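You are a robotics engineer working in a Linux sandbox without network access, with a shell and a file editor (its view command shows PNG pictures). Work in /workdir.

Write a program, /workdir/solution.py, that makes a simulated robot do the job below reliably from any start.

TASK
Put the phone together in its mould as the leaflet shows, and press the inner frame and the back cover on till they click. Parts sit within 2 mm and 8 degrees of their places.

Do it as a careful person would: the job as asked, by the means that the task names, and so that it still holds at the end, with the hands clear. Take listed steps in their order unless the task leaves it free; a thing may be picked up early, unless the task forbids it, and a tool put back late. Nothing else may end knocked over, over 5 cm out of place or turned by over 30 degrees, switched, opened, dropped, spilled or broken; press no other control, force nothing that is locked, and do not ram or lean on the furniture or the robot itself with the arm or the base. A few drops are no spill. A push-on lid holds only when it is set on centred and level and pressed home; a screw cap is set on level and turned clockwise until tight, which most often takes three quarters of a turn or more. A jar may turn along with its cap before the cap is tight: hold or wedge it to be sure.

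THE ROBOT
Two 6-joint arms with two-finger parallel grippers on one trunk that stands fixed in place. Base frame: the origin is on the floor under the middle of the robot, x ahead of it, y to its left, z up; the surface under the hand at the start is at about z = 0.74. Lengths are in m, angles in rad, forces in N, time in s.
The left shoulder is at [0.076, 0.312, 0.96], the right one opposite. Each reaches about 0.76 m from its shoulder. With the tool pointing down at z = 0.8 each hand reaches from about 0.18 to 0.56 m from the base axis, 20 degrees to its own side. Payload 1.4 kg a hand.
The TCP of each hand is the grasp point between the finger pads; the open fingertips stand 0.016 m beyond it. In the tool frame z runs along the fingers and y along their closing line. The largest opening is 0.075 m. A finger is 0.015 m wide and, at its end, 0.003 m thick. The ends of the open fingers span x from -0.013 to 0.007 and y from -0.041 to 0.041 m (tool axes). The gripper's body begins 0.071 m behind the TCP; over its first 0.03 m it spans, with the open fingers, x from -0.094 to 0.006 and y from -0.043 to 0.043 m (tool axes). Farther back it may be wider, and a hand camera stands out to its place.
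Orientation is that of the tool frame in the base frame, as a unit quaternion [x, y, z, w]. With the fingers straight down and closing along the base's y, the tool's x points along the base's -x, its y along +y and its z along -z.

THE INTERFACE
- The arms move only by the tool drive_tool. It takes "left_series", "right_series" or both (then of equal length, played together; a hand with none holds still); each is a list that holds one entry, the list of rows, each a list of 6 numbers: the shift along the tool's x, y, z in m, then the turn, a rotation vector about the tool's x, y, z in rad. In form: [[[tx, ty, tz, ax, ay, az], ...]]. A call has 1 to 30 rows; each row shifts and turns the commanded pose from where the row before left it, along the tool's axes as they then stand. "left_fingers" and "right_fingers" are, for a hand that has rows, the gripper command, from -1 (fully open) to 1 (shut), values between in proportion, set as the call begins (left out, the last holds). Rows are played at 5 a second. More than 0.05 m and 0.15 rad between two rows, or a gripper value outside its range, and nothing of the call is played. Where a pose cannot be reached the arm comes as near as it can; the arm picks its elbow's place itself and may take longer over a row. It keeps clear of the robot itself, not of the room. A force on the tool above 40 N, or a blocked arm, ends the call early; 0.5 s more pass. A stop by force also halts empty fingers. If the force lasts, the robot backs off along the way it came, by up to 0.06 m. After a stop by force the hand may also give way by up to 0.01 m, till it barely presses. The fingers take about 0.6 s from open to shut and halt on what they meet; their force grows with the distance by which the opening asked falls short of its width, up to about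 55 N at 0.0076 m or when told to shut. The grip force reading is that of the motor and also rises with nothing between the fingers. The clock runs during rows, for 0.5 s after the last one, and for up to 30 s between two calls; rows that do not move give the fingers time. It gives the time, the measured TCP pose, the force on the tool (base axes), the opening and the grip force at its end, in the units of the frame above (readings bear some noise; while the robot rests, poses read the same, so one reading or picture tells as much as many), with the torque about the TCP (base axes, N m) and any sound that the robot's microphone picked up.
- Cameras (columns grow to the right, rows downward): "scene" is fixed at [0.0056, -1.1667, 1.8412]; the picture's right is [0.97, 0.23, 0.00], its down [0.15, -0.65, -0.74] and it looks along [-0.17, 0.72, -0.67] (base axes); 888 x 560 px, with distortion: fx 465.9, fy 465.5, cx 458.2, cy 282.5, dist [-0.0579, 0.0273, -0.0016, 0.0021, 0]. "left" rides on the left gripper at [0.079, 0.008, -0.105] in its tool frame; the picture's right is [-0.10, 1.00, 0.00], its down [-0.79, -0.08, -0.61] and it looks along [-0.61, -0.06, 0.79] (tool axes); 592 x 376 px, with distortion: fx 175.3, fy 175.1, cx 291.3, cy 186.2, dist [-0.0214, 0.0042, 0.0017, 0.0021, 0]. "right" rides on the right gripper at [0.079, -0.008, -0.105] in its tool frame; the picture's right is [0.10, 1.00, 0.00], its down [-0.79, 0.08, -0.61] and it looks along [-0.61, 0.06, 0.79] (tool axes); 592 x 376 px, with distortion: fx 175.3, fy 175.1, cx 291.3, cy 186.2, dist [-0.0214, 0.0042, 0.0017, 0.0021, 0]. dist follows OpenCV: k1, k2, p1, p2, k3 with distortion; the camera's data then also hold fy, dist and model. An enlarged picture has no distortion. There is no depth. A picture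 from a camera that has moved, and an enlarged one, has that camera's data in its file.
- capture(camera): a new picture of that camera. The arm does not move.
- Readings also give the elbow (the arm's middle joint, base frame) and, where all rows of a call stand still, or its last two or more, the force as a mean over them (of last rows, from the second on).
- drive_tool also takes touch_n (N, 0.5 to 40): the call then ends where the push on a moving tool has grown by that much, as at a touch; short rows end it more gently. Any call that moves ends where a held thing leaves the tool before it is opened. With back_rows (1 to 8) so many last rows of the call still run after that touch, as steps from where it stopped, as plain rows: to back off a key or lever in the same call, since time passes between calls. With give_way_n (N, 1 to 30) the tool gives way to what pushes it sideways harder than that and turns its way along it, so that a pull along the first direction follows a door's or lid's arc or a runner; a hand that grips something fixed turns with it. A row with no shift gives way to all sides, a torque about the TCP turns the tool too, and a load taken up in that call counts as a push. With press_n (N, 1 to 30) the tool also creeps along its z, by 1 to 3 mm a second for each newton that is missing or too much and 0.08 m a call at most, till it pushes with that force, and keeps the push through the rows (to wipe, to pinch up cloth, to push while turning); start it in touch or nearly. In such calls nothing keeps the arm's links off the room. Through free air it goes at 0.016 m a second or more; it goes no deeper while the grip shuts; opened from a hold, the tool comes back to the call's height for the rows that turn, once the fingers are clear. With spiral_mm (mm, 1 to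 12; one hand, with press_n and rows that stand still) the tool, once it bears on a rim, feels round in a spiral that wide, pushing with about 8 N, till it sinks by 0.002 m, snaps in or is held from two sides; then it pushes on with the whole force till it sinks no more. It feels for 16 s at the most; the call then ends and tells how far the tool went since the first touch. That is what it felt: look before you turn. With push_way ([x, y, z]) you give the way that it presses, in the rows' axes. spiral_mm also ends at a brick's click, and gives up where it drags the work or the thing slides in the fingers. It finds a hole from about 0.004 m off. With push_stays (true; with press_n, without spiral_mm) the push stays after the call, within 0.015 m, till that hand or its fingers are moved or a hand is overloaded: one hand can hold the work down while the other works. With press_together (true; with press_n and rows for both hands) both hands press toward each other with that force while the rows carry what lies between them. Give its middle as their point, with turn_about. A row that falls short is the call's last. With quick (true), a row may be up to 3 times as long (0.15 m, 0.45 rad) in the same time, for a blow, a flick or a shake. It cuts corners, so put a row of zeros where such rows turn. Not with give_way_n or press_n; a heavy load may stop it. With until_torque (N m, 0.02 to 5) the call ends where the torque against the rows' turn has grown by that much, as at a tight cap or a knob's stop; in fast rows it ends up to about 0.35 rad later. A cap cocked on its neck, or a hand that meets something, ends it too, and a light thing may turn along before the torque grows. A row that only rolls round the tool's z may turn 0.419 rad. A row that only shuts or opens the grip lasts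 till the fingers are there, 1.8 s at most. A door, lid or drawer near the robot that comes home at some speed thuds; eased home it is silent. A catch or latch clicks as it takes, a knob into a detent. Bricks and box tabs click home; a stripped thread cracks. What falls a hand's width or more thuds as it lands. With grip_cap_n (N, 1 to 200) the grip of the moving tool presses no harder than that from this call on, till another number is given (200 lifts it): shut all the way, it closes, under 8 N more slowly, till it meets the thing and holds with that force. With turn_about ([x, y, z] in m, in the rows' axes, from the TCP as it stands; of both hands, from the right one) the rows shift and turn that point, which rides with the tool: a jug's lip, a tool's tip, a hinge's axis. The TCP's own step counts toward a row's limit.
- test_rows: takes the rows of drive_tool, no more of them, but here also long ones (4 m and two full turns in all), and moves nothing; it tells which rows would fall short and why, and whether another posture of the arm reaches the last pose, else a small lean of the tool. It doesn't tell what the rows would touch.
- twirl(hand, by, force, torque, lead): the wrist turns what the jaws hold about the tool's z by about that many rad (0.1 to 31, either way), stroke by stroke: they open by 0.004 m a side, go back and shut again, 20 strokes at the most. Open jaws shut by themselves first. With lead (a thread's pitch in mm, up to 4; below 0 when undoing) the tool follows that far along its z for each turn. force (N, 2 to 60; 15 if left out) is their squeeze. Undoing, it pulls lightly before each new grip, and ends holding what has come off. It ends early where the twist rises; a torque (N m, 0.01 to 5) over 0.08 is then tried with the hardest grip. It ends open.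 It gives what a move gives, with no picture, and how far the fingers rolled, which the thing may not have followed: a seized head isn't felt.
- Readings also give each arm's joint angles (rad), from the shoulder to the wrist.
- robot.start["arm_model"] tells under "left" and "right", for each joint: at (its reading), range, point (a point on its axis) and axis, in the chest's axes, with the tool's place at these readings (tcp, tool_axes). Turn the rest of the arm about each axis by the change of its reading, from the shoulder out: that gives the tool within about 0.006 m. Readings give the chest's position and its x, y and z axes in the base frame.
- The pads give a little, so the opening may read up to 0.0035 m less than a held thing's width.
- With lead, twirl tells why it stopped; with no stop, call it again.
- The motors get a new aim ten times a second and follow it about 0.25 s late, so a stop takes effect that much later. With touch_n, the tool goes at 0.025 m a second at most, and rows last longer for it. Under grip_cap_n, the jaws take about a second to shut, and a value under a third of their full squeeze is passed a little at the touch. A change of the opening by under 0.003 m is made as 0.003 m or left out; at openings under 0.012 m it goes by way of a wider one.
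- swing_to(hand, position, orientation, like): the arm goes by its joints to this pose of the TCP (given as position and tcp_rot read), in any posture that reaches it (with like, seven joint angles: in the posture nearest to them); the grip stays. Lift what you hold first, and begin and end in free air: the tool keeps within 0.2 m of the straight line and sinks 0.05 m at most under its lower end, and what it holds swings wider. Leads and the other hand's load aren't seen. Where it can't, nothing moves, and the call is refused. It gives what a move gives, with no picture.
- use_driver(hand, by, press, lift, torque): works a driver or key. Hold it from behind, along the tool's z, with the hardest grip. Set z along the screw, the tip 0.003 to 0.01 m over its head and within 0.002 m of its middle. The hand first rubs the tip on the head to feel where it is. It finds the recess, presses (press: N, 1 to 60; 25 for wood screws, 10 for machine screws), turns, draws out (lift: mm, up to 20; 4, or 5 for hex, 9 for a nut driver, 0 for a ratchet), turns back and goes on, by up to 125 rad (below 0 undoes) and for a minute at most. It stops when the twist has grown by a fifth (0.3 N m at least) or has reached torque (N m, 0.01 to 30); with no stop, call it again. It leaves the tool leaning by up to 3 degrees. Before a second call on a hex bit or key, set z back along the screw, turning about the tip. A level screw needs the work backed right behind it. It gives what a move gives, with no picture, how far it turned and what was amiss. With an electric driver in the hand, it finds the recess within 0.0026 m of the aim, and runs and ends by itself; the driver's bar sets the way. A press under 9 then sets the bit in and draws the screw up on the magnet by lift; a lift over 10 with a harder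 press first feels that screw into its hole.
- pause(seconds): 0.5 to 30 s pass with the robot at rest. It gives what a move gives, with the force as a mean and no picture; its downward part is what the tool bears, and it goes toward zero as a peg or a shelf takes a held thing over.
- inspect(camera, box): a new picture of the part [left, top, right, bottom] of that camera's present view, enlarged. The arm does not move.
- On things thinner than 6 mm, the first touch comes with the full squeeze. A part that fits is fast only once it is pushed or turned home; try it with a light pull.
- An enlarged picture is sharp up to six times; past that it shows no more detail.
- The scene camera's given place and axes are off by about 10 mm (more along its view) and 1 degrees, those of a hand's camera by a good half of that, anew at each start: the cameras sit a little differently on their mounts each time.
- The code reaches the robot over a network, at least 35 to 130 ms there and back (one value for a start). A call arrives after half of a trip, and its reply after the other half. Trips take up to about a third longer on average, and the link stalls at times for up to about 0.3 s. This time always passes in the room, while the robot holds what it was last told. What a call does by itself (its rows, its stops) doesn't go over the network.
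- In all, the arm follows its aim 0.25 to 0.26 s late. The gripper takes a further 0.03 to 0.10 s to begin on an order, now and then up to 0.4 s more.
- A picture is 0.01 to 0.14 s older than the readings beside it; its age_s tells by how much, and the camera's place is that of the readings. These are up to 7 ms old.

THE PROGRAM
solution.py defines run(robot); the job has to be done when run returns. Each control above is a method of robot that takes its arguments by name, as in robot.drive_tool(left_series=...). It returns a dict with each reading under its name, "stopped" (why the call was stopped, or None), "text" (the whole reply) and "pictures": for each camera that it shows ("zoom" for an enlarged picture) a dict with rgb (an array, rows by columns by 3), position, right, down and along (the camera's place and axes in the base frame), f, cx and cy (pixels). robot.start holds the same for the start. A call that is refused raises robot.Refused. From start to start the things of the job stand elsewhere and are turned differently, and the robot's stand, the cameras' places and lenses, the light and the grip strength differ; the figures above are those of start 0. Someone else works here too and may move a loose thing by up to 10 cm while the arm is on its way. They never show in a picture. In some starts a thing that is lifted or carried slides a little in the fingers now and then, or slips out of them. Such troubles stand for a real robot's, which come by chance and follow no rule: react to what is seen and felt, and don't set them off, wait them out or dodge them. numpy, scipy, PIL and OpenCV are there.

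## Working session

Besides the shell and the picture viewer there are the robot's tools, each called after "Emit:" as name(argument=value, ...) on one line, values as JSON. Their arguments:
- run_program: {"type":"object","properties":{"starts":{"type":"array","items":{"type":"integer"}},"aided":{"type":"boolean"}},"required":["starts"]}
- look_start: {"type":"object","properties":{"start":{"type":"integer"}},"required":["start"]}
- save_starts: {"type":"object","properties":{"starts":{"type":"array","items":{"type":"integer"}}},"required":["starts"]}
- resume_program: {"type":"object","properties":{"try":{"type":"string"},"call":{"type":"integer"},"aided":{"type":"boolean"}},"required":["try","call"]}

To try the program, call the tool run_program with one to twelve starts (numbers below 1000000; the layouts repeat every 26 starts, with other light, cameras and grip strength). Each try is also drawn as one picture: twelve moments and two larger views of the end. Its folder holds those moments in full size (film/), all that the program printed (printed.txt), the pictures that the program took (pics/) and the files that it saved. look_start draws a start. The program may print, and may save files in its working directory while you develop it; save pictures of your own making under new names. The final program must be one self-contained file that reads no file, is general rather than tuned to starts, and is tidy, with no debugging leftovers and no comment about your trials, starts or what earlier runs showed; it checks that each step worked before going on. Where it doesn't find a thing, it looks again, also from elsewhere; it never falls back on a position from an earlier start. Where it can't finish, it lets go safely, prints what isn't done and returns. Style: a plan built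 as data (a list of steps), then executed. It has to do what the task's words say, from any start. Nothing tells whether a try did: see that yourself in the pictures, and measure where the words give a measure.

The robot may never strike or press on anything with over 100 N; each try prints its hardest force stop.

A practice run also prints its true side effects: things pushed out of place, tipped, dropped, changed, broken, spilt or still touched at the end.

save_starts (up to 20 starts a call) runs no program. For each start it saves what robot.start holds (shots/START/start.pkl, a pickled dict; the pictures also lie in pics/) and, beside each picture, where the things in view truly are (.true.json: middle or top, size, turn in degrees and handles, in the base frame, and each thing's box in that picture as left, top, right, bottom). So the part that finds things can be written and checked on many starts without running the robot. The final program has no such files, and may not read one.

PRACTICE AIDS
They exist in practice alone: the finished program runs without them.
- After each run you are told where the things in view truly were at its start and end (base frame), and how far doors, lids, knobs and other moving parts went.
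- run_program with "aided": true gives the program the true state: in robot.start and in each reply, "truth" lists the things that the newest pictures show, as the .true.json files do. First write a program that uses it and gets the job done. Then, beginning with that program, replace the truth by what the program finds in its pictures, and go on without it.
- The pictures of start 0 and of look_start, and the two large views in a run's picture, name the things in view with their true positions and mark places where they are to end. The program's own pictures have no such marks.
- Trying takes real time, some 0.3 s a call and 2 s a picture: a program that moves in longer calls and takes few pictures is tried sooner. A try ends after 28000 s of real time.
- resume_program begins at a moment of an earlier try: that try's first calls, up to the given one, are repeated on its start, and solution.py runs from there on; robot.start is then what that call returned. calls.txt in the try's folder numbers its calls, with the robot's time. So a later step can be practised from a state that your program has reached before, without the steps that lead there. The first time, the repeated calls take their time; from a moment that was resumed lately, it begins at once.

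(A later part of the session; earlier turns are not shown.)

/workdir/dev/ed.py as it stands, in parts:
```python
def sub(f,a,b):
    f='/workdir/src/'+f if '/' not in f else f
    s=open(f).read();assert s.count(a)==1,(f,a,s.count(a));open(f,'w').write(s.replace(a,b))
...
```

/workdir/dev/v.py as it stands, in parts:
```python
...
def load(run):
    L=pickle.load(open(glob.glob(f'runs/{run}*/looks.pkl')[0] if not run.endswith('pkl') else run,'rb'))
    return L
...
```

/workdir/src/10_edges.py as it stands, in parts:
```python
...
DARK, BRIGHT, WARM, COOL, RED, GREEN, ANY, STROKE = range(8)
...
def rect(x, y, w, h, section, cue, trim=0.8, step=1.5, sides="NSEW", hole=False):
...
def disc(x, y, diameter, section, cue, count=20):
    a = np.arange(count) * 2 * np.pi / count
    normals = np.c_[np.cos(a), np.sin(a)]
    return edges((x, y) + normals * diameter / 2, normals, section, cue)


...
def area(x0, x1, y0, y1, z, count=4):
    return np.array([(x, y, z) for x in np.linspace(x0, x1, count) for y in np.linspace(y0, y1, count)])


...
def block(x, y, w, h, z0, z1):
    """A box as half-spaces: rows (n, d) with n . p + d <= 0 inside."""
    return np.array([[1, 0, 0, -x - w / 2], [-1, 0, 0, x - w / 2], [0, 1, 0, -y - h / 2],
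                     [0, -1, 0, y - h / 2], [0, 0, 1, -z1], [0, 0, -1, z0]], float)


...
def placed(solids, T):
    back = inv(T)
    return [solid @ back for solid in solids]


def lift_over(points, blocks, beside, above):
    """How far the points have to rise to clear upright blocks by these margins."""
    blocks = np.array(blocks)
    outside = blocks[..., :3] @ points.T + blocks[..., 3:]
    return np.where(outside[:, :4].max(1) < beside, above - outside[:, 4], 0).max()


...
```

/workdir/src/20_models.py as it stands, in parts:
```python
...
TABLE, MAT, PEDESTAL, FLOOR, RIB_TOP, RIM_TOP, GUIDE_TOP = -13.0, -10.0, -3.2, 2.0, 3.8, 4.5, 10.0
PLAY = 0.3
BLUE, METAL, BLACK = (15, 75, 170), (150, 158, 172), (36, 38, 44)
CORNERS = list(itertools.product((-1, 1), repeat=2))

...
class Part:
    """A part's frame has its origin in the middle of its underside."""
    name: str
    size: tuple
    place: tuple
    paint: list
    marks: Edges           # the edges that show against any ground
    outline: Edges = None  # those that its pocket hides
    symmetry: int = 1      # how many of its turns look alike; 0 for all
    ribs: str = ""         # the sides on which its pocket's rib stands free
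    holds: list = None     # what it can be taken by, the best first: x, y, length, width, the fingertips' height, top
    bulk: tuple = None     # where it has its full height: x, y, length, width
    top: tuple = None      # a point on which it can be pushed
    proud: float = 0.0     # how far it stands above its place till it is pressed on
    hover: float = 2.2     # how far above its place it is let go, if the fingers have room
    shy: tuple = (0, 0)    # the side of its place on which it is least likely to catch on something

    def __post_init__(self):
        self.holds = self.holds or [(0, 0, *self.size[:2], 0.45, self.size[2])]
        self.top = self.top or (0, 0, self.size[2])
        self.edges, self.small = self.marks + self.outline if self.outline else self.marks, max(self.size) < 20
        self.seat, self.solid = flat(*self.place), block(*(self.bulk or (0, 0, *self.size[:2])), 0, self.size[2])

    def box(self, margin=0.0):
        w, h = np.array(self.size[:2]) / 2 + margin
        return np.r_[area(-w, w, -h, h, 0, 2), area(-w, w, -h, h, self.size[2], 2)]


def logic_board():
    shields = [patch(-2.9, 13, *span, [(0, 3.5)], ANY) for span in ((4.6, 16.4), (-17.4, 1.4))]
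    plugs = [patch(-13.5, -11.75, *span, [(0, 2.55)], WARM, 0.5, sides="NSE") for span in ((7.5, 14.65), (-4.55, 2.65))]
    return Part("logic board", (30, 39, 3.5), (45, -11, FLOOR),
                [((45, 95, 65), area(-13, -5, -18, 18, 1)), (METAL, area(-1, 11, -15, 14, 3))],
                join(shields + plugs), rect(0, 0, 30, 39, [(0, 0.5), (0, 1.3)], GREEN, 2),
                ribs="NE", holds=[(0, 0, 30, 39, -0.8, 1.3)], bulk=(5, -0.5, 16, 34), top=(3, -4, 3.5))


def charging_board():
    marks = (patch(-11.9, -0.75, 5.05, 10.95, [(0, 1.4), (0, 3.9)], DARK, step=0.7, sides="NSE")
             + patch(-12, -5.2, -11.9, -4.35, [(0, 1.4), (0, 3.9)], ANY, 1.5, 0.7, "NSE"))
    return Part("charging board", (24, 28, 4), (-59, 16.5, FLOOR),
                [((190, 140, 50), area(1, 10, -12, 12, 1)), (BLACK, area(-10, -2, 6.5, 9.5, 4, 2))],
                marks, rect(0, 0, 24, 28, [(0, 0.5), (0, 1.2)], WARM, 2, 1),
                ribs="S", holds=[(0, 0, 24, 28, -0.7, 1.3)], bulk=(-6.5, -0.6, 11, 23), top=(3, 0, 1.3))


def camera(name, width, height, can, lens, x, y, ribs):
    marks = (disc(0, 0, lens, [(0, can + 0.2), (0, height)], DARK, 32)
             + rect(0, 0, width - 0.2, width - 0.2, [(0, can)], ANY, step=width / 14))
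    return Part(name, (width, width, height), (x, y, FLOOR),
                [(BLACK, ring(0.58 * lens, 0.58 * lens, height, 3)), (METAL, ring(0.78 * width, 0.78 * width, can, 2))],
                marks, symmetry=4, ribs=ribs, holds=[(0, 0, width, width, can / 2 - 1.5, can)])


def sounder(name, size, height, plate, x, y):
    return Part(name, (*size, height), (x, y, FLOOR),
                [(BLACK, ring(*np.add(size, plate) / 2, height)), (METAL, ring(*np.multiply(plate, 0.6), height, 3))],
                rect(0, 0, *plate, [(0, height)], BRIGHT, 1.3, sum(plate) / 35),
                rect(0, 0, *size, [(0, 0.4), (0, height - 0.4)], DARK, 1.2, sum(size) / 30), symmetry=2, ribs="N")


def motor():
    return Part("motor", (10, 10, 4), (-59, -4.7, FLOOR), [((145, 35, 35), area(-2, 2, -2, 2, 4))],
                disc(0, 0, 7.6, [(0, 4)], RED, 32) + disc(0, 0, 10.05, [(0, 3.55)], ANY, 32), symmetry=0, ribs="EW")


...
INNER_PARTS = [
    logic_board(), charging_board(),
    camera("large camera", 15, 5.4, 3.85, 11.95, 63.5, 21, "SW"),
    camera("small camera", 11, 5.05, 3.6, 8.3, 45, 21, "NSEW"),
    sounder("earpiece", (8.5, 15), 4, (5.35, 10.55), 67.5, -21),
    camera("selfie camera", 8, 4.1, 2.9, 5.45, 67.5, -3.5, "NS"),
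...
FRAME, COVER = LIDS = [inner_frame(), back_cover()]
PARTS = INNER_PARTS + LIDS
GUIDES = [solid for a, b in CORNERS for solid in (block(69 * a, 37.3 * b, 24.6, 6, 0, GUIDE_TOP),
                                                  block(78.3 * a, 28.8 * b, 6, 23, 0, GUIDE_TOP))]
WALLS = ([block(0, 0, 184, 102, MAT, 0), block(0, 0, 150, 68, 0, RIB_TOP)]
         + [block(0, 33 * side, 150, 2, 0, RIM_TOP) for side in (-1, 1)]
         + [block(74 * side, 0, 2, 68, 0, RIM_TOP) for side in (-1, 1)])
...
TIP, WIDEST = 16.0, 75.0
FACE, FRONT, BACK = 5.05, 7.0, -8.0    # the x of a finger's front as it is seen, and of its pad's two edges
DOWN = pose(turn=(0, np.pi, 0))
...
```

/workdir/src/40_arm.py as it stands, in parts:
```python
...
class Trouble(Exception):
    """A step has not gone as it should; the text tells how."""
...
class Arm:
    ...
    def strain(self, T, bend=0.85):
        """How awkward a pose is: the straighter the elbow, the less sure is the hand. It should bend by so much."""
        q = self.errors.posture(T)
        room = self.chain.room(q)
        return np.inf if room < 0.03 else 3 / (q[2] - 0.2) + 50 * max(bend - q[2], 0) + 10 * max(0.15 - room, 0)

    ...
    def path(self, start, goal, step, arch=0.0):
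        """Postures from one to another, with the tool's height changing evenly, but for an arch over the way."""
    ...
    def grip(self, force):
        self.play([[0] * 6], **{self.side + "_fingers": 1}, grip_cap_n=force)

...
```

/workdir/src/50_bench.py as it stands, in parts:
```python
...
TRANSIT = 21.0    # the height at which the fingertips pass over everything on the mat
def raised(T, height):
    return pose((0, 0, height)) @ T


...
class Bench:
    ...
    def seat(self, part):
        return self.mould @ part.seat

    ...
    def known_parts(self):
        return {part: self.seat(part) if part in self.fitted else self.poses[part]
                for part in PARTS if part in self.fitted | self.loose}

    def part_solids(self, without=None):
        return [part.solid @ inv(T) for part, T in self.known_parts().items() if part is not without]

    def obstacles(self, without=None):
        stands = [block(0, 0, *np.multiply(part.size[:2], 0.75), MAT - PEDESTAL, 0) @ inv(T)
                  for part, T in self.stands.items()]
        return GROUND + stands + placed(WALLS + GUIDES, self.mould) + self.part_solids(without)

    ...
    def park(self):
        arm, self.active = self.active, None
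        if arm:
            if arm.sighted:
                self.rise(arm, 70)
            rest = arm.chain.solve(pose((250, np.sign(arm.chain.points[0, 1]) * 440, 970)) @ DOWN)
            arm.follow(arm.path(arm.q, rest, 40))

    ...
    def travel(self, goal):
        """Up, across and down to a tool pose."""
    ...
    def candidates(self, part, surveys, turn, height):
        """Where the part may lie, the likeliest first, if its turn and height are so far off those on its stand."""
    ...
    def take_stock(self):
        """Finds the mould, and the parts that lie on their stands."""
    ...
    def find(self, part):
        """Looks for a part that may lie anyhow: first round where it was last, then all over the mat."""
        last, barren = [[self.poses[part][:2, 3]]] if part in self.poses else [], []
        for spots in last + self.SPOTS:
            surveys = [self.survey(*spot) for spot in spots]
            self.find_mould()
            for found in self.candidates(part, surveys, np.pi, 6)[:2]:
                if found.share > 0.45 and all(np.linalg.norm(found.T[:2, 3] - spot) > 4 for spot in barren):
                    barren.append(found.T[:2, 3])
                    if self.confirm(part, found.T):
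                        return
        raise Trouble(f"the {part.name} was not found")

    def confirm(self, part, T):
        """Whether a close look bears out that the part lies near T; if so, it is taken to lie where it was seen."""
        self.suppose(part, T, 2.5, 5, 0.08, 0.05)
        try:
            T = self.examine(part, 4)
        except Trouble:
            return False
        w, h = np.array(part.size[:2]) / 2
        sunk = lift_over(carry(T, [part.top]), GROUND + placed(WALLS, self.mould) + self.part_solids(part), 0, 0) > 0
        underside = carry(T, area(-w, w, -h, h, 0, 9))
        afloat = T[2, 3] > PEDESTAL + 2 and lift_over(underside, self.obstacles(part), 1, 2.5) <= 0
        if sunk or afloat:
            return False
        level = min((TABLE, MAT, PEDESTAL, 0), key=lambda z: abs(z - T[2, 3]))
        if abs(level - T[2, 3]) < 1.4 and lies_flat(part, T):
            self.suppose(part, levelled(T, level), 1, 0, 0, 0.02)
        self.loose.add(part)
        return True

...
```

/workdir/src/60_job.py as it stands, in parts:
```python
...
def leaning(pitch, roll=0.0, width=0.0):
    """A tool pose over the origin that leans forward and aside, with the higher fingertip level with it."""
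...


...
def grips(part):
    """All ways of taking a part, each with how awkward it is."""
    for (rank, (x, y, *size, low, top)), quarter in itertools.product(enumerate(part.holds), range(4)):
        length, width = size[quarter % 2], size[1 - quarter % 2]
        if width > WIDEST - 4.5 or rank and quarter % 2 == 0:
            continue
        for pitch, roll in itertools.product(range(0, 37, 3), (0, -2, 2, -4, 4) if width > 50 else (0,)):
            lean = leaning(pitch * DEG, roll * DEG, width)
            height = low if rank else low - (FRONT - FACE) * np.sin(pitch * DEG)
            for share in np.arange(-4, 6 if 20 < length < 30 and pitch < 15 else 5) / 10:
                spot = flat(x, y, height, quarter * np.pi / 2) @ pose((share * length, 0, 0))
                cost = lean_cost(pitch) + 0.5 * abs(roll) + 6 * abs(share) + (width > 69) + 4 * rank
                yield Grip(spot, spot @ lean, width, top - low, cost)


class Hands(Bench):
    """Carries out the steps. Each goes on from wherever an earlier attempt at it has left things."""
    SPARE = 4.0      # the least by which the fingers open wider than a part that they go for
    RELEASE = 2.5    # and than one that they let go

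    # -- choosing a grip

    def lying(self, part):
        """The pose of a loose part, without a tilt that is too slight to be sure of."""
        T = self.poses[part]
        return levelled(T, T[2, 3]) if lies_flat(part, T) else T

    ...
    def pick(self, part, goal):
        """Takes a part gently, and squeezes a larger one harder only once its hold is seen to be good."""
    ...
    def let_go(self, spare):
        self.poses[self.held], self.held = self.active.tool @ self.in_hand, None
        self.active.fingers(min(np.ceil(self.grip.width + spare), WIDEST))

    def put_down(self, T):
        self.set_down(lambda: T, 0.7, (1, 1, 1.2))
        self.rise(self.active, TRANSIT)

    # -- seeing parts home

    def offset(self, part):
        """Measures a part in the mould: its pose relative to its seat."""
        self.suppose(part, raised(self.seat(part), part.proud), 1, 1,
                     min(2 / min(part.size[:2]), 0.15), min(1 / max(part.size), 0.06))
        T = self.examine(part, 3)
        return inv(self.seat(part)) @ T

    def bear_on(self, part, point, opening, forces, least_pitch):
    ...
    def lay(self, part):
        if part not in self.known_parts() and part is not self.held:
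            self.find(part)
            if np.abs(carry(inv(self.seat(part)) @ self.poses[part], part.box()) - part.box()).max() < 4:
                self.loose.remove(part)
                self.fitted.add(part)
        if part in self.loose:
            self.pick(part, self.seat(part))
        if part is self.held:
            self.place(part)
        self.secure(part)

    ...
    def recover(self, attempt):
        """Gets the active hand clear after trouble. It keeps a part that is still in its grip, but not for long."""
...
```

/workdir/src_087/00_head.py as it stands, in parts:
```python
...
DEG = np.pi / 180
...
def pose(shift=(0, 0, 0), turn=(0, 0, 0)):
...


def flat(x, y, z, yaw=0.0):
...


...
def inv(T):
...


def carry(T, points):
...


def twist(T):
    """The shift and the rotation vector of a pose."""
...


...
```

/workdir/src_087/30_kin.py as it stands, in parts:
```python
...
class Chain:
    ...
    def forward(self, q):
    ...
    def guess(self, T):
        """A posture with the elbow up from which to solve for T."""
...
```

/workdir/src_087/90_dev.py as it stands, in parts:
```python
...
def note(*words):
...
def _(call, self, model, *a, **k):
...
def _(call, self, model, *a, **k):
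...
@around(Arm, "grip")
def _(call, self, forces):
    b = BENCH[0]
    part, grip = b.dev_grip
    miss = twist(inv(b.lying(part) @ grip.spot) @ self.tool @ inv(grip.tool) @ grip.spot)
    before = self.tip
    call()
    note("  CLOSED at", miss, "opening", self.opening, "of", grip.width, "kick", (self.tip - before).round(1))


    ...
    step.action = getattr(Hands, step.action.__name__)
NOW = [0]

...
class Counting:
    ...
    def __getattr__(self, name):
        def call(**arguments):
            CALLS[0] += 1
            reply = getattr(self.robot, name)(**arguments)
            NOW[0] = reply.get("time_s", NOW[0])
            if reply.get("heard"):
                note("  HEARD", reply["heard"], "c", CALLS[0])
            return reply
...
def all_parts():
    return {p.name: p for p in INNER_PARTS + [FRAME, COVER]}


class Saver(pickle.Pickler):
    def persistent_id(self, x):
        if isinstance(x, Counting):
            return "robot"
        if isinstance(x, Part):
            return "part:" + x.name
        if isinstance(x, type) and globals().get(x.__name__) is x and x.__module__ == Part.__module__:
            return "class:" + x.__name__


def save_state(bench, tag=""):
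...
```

```bash
cd /workdir; grep -l "Not done" runs/0[4-8]*/printed.txt; for r in 080_start357 065_start226 080_start352; do echo == $r; grep -A14 -m1 "^TROUBLE the \(selfie\|charging\|fingers did not shut on the selfie\)" runs/$r/log.txt | cut -c1-200 | grep "^cand\|  L[0-9]"; done; python3 - <<'E'
import pickle,numpy as np
s=pickle.load(open('/workdir/shots/4/start.pkl','rb'))
print(np.round(s['arm_model']['left']['range'],2).tolist())
E
cat dev/raw.py
```

```text
runs/046_start145/printed.txt
runs/047_start136/printed.txt
runs/049_start175/printed.txt
runs/065_start227/printed.txt
runs/069_start335/printed.txt
runs/080_start352/printed.txt
runs/080_start357/printed.txt
== 080_start357
  L61r t601 c368 tip [218.8 -84.5 152.5] d [-2.4  5.7  1.5] all 0.75/557 !mat 0.56/288 mat 1.00/343 mou 0.95/189 ++rul 1.00/89 
cand selfie camera ((0.55 208.22 -52.47 0.63 10.72) (0.43 217.50 43.74 -0.15 12.31) (0.33 92.12 -71.68 -3.14 40.39))
  L62r t606 c371 tip [204.7 -40.8  33.8] d [ 0.3  0.  -0.4] all 0.96/412 mat 0.95/276 mou 0.96/135 rul 0.90/80 !sel 0.58/44 [207.89 -51.42 -2.50 -1.35 -1.41 10.42] sel 0.58/44 [207.77 -51.30 -2.84 -1.
  L63r t609 c374 tip [156.8 -89.3  32. ] d [ 0.6  1.  -0. ] all 0.89/337 mat 0.95/254 mou 0.96/106 rul 0.98/87 !sel 0.62/47 [206.04 -49.37 -8.17 1.29 1.88 10.61] sel 0.64/49 [205.99 -51.90 -4.60 -0.91
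  L64r t615 c378 tip [202.5 -44.7  24.6] d [-1.8  2.8  1.8] all 0.88/432 mat 1.00/190 mou 0.88/238 rul 1.00/45 !sel 0.63/48 [207.65 -55.16 -3.26 0.00 0.01 10.64] sel 0.62/47 [207.70 -55.25 -3.20 0.00 
  L65r t621 c383 tip [207.  -53.9   2.2] d [ 0.2 -0.4 -0.1] all 0.84/371 mat 0.83/148 mou 0.82/221 rul 1.00/44 !sel 0.13/10 [207.78 -55.21 -3.19 -0.00 -0.00 10.68] sel 0.57/43 [208.44 -57.34 -3.20 0.0
  L66r t633 c389 tip [206.7 -53.8   0.2] d [-1.  -0.7 -0.2] all 0.78/325 mat 0.84/136 mou 0.80/209 rul 1.00/41 !sel 0.59/45 [208.39 -57.55 -3.26 -0.01 0.01 9.31] sel 0.59/45 [208.42 -57.75 -3.20 0.00 
== 065_start226
  L57r t498 c319 tip [220.8 -93.4 152.1] d [-2.3 -3.8  1.6] all 0.91/634 mat 1.00/367 mou 0.94/188 +-rul 0.98/87 
cand selfie camera ((0.91 207.63 -59.50 -0.42 11.59) (0.37 208.32 -65.42 -3.16 11.49))
  L58r t503 c322 tip [200.2 -46.6  31.1] d [ 0.9  0.3 -0.4] all 0.91/407 mat 0.88/269 mou 0.96/140 rul 0.89/79 sel 1.00/76 [207.17 -59.09 -1.71 -0.66 -1.68 11.32] 
  L59r t506 c325 tip [143.6 -82.   27. ] d [ 1.2 -0.3 -0.7] all 0.96/391 mat 0.97/262 mou 0.95/129 rul 0.98/87 sel 0.97/74 [206.74 -58.55 -2.99 0.43 -0.64 11.51] 
  L60l t523 c331 tip [207.  -58.7  13.6] d [ 0.  -0.6 -0.4] all 0.94/137 mat 1.00/115 rul 1.00/21 sel 0.82/62 [206.77 -58.53 -3.20 0.00 0.00 11.44] 
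  L61l t528 c336 tip [207.8 -58.4   2.4] d [ 0.9 -0.2  0.7] all 0.94/133 mat 1.00/113 rul 1.00/21 sel 0.84/64 [206.82 -58.52 -3.20 0.00 0.00 11.46] 
  L62l t556 c348 tip [208.  -57.1   0. ] d [-1.   0.6 -0.3] all 0.94/133 mat 1.00/112 rul 1.00/21 sel 0.78/59 [206.81 -58.55 -3.20 0.00 0.00 11.42] 
  L63l t568 c354 tip [209.  -57.8  -0.9] d [ 0.1 -0.2 -0.1] all 0.94/133 mat 1.00/112 rul 1.00/21 sel 0.75/57 [206.82 -58.56 -3.20 0.00 0.00 11.39] 
== 080_start352
  L30l t270 c171 tip [-57.8  -9.7  16.6] d [-0.1  0.5 -0.4] mou 0.67/609 !cha 0.20/11 [-59.03 -3.32 2.46 9.78 0.33 0.11] !cha 0.41/22 [-67.81 3.14 3.74 3.12 2.01 -1.24] 
  L31l t275 c178 tip [-89.8 -57.1 145.8] d [-0.7 -0.4  0.3] all 0.82/812 mat 1.00/383 mou 0.88/252 +++++rul 1.00/79 
cand charging board ((0.46 21.68 79.65 2.04 3.26) (0.44 19.48 98.97 3.49 2.77) (0.42 6.91 50.72 23.32 3.37))
  L32r t288 c182 tip [16.2 70.1 27.7] d [-3.9 -1.5  0.4] all 0.84/244 mat 0.96/108 mou 0.90/120 -!cha 0.48/70 [19.40 79.40 -8.59 -2.42 0.03 3.51] !cha 0.49/72 [20.37 77.08 -6.30 -4.11 1.24 4.36] 
  L33r t292 c188 tip [ 37.1 -57.2 147. ] d [-0.3  0.7 -0.8] all 0.85/909 mat 1.00/327 mou 0.95/299 ++++-+rul 1.00/62 
  L34l t301 c195 tip [-155.1  -48.6  150.7] d [0.7 0.  0.1] all 0.91/872 mat 0.96/388 mou 0.93/262 +++++rul 1.00/89 
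  L35r t310 c202 tip [151.1 -47.8 149.5] d [-0.6  0.5  0.6] all 0.91/863 mat 1.00/381 mou 0.92/231 ++++++-rul 1.00/89 
cand charging board ((0.49 -24.15 102.08 -2.09 2.66) (0.48 29.68 76.36 7.27 2.79) (0.45 36.19 58.30 17.29 2.78))
  L36r t320 c205 tip [-14.1  91.5  29.8] d [ 1.9 -1.  -1.3] all 0.92/235 mat 1.00/80 mou 0.96/80 +!cha 0.70/14 [-24.06 100.04 -16.47 -4.97 -1.23 2.90] cha 0.70/14 [-23.96 98.01 -15.42 -1.64 -0.58 3.02
  L37r t323 c208 tip [-75.9  57.6  36.1] d [ 0.8 -0.1 -0.7] all 0.78/131 mat 1.00/66 mou 0.82/84 
[[-2.58, 3.02], [-1.54, 2.06], [0.0, 0.0], [0.03, 3.05], [-1.54, 1.54], [0.03, 3.11], [-2.06, 2.06]]
"""raw.py run look.pic ... -> pics/a.png (raw pictures, 3 per row)"""
import pickle,sys,glob,cv2,numpy as np
L=pickle.load(open(glob.glob(f'/workdir/runs/{sys.argv[1]}*/looks.pkl')[0],'rb'))
ims=[]
for a in sys.argv[2:]:
    i,k=(a.split('.')+['0'])[:2]
    im=cv2.imdecode(L[int(i)]['pictures'][int(k)]['png'],1)
    im=cv2.resize(im,(592,376)); cv2.putText(im,a,(5,20),0,.7,(255,255,0),2); ims.append(im)
n=3 if len(ims)>4 else 2
while len(ims)%n: ims.append(np.zeros_like(ims[0]))
cv2.imwrite('/workdir/pics/a.png',np.concatenate([np.concatenate(ims[i:i+n],1) for i in range(0,len(ims),n)],0)[...,::-1])
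```

```bash
cd /workdir; for r in 046_start145 047_start136 049_start175 065_start227 069_start335; do echo == $r; head -4 runs/$r/printed.txt | cut -c1-120;  grep -A14 -m1 "^TROUBLE" runs/$r/log.txt | cut -c1-130 | grep "^cand\|  L[0-9]" | head -4; done; python3 dev/raw.py 080_start357 62.1 63.1; cp pics/a.png pics/b.png; python3 dev/raw.py 080_start352 30.1 31.0; python3 -c "
import cv2,numpy as np
cv2.imwrite('pics/a.png',np.r_[cv2.imread('pics/b.png'),cv2.imread('pics/a.png')])"
```

```text
== 046_start145
Trouble: the fingers have a poor hold on the charging board
Trouble: the mat was not made out
Trouble: the mat was not made out
Trouble: the mat was not made out
  L17l t164 c106 tip [-148.6 -100.6  152. ] d [-0.1 -0.5  0.5] all 0.81/830 mat 0.99/377 mou 0.91/235 +++++++-rul 1.00/89 
cand charging board ((0.87 -139.45 -74.55 -1.96 -5.90) (0.36 -140.49 -65.64 -1.96 83.97))
  L18l t171 c109 tip [-133.   -55.8   31.4] d [ 1.   0.4 -0.5] all 0.84/700 mat 1.00/297 mou 0.90/197 +-+-++--rul 1.00/89 cha 1.00
  L19l t174 c112 tip [-101.7    3.1   32.2] d [-3.5 -3.9 -1.4] all 0.74/662 mat 0.99/246 mou 0.94/261 +++++---rul 1.00/51 cha 0.94
== 047_start136
Trouble: the things on the mat are not where they were
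Trouble: the things on the mat are not where they were
Trouble: the mould is not where it was
Trouble: the mould is not where it was
  L12l t120 c81 tip [-139.9  -84.5   21.9] d [0. 0. 0.] !all 0.08/41 !all 0.06/34 !all 0.09/45 
  L13l t125 c88 tip [-47.9 -63.6 150.3] d [0. 0. 0.] !mat 0.16/137 !mat 0.20/139 !mat 0.16/154 
  L14l t130 c96 tip [-20.8 -54.4 149.9] d [ 0.8  0.7 -0.2] mat 1.00/352 mat 1.00/352 rul 1.00/63 
  L15l t134 c102 tip [-144.7  -38.3  153.3] d [0.8 1.2 0.6] all 0.97/710 mat 0.97/407 mou 0.93/293 rul 1.00/89 
== 049_start175
Trouble: the fingers have a poor hold on the logic board
Trouble: the fingers did not shut on the selfie camera
Trouble: the fingers did not shut on the selfie camera
Trouble: the selfie camera was not found
  L7l t80 c53 tip [ 112.6 -119.   149.4] d [-0.5  0.1  0.4] all 0.86/855 mat 1.00/279 mou 0.96/295 +++++++rul 1.00/49 
cand logic board ((0.89 148.00 -75.19 -3.56 2.80) (0.36 148.79 -89.99 -3.66 2.98) (0.36 147.39 -61.22 -3.74 2.70))
  L8l t88 c56 tip [150.9 -72.5  31.9] d [ 0.  -0.3  0. ] all 0.90/369 mat 1.00/139 mou 0.95/142 -++-rul 1.00/29 log 0.96/193 [148.
  L9l t91 c59 tip [112.4 -16.5  19.2] d [-0.3 -0.4 -0.8] all 0.88/347 mat 1.00/133 mou 0.93/145 --+rul 1.00/26 log 0.81/163 [147.8
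== 065_start227
Trouble: the small camera is not where it was
Trouble: there is no way to take the back cover
Trouble: there is no way to take the back cover
Trouble: there is no way to take the back cover
  L40l t351 c221 tip [-24.7   3.5  20.6] d [ 1.2 -0.3  0.5] mou 0.74/589 !sma 0.54/43 [44.71 2.20 2.85 11.84 0.30 0.84] !sma 0.51/
  L41l t355 c227 tip [ 19.4 -48.  149.6] d [-1.5  0.7 -0.9] all 0.74/793 mat 1.00/339 mou 0.97/305 +-++-+rul 1.00/53 
cand small camera ((0.74 44.10 0.02 3.66 0.44) (0.46 77.95 -41.12 1.87 0.70) (0.44 -32.03 109.51 -4.03 2.84))
  L42l t361 c230 tip [49.4  9.6 32.1] d [ 0.7 -0.3 -0.9] mou 0.75/606 sma 0.97/78 [44.08 0.44 3.71 0.70 0.17 0.41] 
== 069_start335
Trouble: the left arm was stopped: stopped in row 1 (left hand): the held thing left the tool; the commanded pose is now
Trouble: the logic board was not found
Trouble: the logic board was not found
Trouble: the logic board was not found
  L6l t83 c53 tip [124.  -89.3 151.1] d [ 0.3 -0.2 -0.4] all 0.91/698 mat 1.00/253 mou 0.95/192 +++++-+rul 1.00/44 
cand logic board ((0.38 42.73 6.26 6.51 -0.04) (0.32 166.86 -72.72 -6.18 -179.29) (0.31 41.61 -60.14 9.37 -89.97))
  L7l t89 c59 tip [-18.2 -26.3 149.2] d [ 0.6 -1.6  0. ] all 0.85/980 mat 0.85/290 mou 0.98/307 +++++++++rul 1.00/64 
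  L8l t92 c65 tip [-147.9  -29.2  151.9] d [ 1.   0.7 -0.2] all 0.80/810 mat 0.87/352 mou 0.94/292 ++++-+rul 1.00/89 
```

View /workdir/pics/a.png

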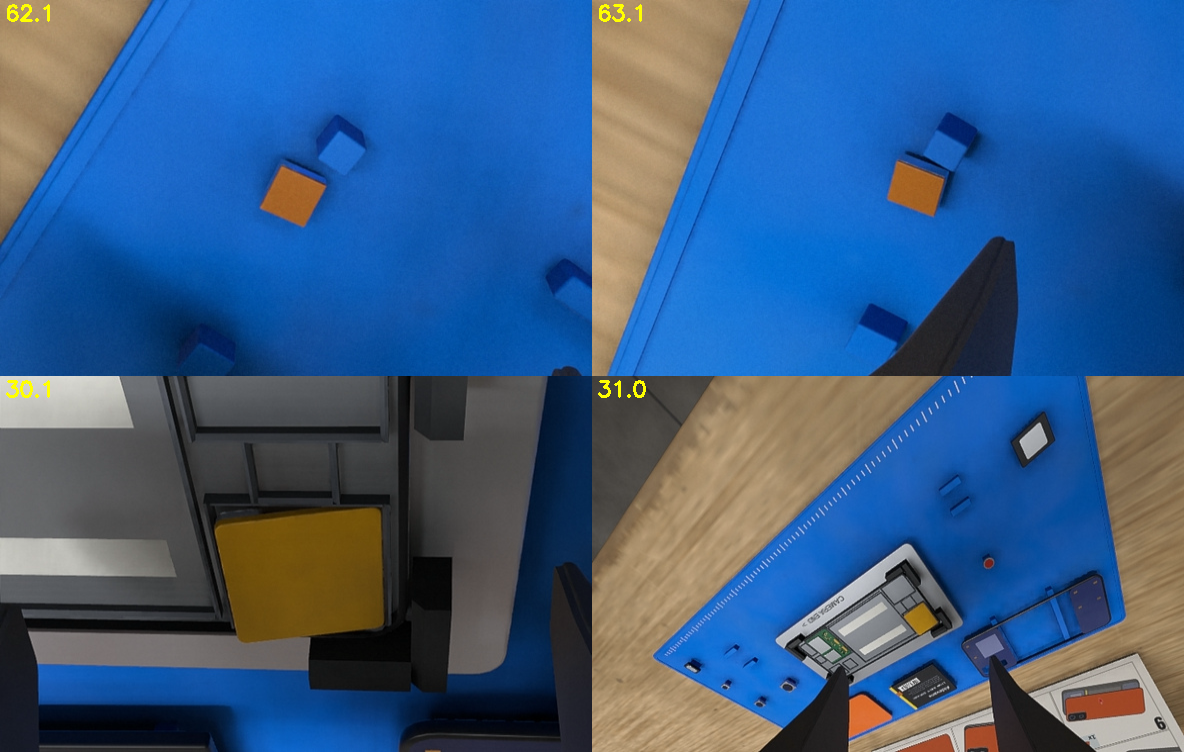

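```bash
cd /workdir; cp -r src src_090; python3 - <<'E'
import sys
sys.path.insert(0,'dev')
from ed import *
sub('20_models.py','BLUE, METAL, BLACK = (15, 75, 170), (150, 158, 172), (36, 38, 44)','''BLUE, METAL, BLACK = (15, 75, 170), (150, 158, 172), (36, 38, 44)
MOSS, GOLD, ORANGE = (45, 95, 65), (190, 140, 50), (200, 115, 50)''')
sub('20_models.py','''    shy: tuple = (0, 0)    # the side of its place on which it is least likely to catch on something
''','''    shy: tuple = (0, 0)    # the side of its place on which it is least likely to catch on something
    backs: tuple = ()      # the colour that it shows when it lies on its face, and that when it lies on a side
    leans: range = range(0, 37, 3)    # the degrees by which the hand may lean to take it
    quarters: range = range(4)        # the quarter turns in which it may take it
''')
sub('20_models.py','''block(*(self.bulk or (0, 0, *self.size[:2])), 0, self.size[2])
''','''block(*(self.bulk or (0, 0, *self.size[:2])), 0, self.size[2])
        self.upsets = [self.upset(colour, on_side) for on_side, colour in enumerate(self.backs)]

    def upset(self, colour, on_side):
        """The part as it lies on its face or on a side, as a part of its own."""
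        thickness = self.holds[0][-1]
        length, width, height = (max(self.size), thickness, min(self.size[:2])) if on_side else self.size
        section = [(0, 0 if on_side else height - thickness), (0, height)]
        marks = rect(0, 0, length, width, section, ANY, step=(length + width) / 30)
        return Part(f"overturned {self.name}", (length, width, height), self.place,
                    [(colour, area(-length / 3, length / 3, -width / 3, width / 3, height))],
                    marks if self.symmetry or on_side else disc(0, 0, width, section, ANY, 48),
                    symmetry=2, leans=range(36, 43, 3), quarters=range(on_side, 4, 1 + on_side))
''')
sub('20_models.py','[((45, 95, 65), area(-13','[(MOSS, area(-13')
sub('20_models.py','bulk=(5, -0.5, 16, 34), top=(3, -4, 3.5))','bulk=(5, -0.5, 16, 34), top=(3, -4, 3.5), backs=(MOSS,))')
sub('20_models.py','[((190, 140, 50), area(1, 10','[(GOLD, area(1, 10')
sub('20_models.py','bulk=(-6.5, -0.6, 11, 23), top=(3, 0, 1.3))','bulk=(-6.5, -0.6, 11, 23), top=(3, 0, 1.3), backs=(GOLD,))')
sub('20_models.py','can / 2 - 1.5, can)])','can / 2 - 1.5, can)], backs=(ORANGE, METAL))')
sub('20_models.py','''sum(size) / 30), symmetry=2, ribs="N")''','''sum(size) / 30),
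                symmetry=2, ribs="N", backs=(BLACK, BLACK))''')
sub('20_models.py','''ANY, 32), symmetry=0, ribs="EW")''','''ANY, 32),
                symmetry=0, ribs="EW", backs=(METAL, METAL))''')

sub('60_job.py','itertools.product(enumerate(part.holds), range(4))','itertools.product(enumerate(part.holds), part.quarters)')
sub('60_job.py','itertools.product(range(0, 37, 3), (0, -2','itertools.product(part.leans, (0, -2')
sub('60_job.py','''    # -- seeing parts home
''','''    def tumble(self):
        """Lets the held part go over a free spot of the mat, with the hand leaning back as far as it leaned forward."""
        arm, solids, options = self.active, self.obstacles(), []
        spots = [spot for spot in area(-190, 190, -85, 85, MAT + 1, 9) if lift_over(spot[None], solids[2:], 32, 0) <= 0]
        body = np.r_[area(-100, BACK, -45, 45, -71, 9), area(-55, BACK, -30, 30, -30), [(0, 0, TIP + 5)]]
        for spot, turn in itertools.product(spots, range(0, 360, 30)):
            T = flat(*spot, turn * DEG) @ leaning(-self.TOSS * DEG)
            lift = lift_over(carry(T, body), solids, 10, 8)
            options.append((arm.strain(raised(T, lift)) + 0.2 * lift, raised(T, lift)))
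        self.travel(min(options, key=lambda option: option[0])[1])
        self.let_go(8)

    # -- seeing parts home
''')
sub('60_job.py','''    RELEASE = 2.5 ''','''    TOSS = 50
    RELEASE = 2.5 ''')
sub('60_job.py','''        if part not in self.known_parts() and part is not self.held:
            self.find(part)
            if np.abs(carry(inv(self.seat(part)) @ self.poses[part], part.box()) - part.box()).max() < 4:
                self.loose.remove(part)
                self.fitted.add(part)
''','''        if part not in self.known_parts() and not self.held:
            shape = self.find(part)
            if shape is not part:
                self.pick(shape, raised(self.poses[shape], TRANSIT))
            elif np.abs(carry(inv(self.seat(part)) @ self.poses[part], part.box()) - part.box()).max() < 4:
                self.loose.remove(part)
                self.fitted.add(part)
        if self.held in part.upsets:
            self.poses[part] = self.tumble()
            raise Trouble(f"the {part.name} had to be turned over")
''')
sub('60_job.py','''        self.travel(min(options, key=lambda option: option[0])[1])
        self.let_go(8)
''','''        self.travel(min(options, key=lambda option: option[0])[1])
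        self.let_go(8)
        return pose(arm.tip)
''')
sub('50_bench.py','''        """Looks for a part that may lie anyhow: first round where it was last, then all over the mat."""''','''        """Looks for a part that may lie anyhow: first round where it was last, then all over the mat.
        Returns the part, or the one of its upsets as which it was found."""''')
sub('50_bench.py','''            for found in self.candidates(part, surveys, np.pi, 6)[:2]:
                if found.share > 0.45 and all(np.linalg.norm(found.T[:2, 3] - spot) > 4 for spot in barren):
                    barren.append(found.T[:2, 3])
                    if self.confirm(part, found.T):
                        return
''','''            guesses = [(found.share - 0.15 * (shape is not part), shape, found.T) for shape in (part, *part.upsets)
                       for found in self.candidates(shape, surveys, np.pi, 6)[:2]]
            for share, shape, T in sorted(guesses, key=lambda guess: -guess[0]):
                if share > 0.45 and all(np.linalg.norm(T[:2, 3] - spot) > 4 for tried, spot in barren if tried is shape):
                    barren.append((shape, T[:2, 3]))
                    if self.confirm(shape, T):
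                        self.poses[part] = self.poses[shape]
                        return shape
''')
sub('50_bench.py','GROUND + placed(WALLS, self.mould) + self.part_solids(part), 0, 0) > 0','GROUND + placed(WALLS + GUIDES, self.mould) + self.part_solids(part), 0, 0) > 0')
sub('90_dev.py','def _(call, self, forces):','def _(call, self, force):')
sub('90_dev.py','return {p.name: p for p in INNER_PARTS + [FRAME, COVER]}','return {p.name + str(p.size) * ("overt" in p.name): p for q in PARTS for p in (q, *q.upsets)}')
sub('90_dev.py','return "part:" + x.name','return "part:" + x.name + str(x.size) * ("overt" in x.name)')
sub('90_dev.py','''            if reply.get("heard"):''','''            if "truth" in reply:
                TRUTH.update({t["name"]: t for t in reply["truth"]})
            if reply.get("heard"):''')
sub('90_dev.py','NOW = [0]','NOW, TRUTH = [0], {}')
E
cat > exp/toss.py <<'E'
KEY = {"logic board": "logic", "charging board": "charging", "large camera": "large", "small camera": "small", "earpiece": "earpiece", "selfie camera": "selfie", "motor": "motor", "loudspeaker": "loudsp"}
def tilt_of(part):
    return next((t["tilt"] for n, t in TRUTH.items() if KEY[part.name] in n), None)

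def plain_run(robot):
    h = Hands(robot)
    for arm in h.arms:
        h.active = arm
        h.park()
    h.take_stock()
    rng = np.random.default_rng(int(robot.start["pictures"]["left"]["rgb"].sum()))
    t0 = time.time()
    for k in rng.permutation(8):
        part = INNER_PARTS[k]
        shape, out = part, []
        try:
            for n in range(4):
                if time.time() - t0 > BUDGET:
                    break
                Hands.TOSS = int(rng.choice(ANGLES))
                save_state(h, "toss " + part.name)
                kept, part.leans = part.leans, range(36, 43, 3)
                try:
                    h.pick(shape, raised(h.poses[shape], TRANSIT))
                finally:
                    part.leans = kept
                lean = -twist(inv(h.grip.spot) @ h.grip.tool @ DOWN)[4] / DEG
                at = h.poses[part] = h.tumble()
                TRUTH.clear()
                shape = h.find(part)
                out.append("%.0f+%d h%.0f -> tilt %s d%.0f %s;" % (lean, Hands.TOSS, at[2, 3] - MAT, tilt_of(part), np.linalg.norm((h.poses[part] - at)[:2, 3]), "up" if shape is part else ("face", "side")[part.upsets.index(shape)]))
                note("TOSS", part, out[-1])
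                if shape is part:
                    break
        except Trouble as t:
            out.append(f"tilt {tilt_of(part)} trouble {str(t)[:50]}")
            note("TOSS", part, out[-1])
            h.recover(2)
        if out:
            print(part.name, *out)
    h.park()
BUDGET, ANGLES = 540, (42, 50, 58)
E
python3 dev/build.py exp/toss.py
```

```text
103396
```

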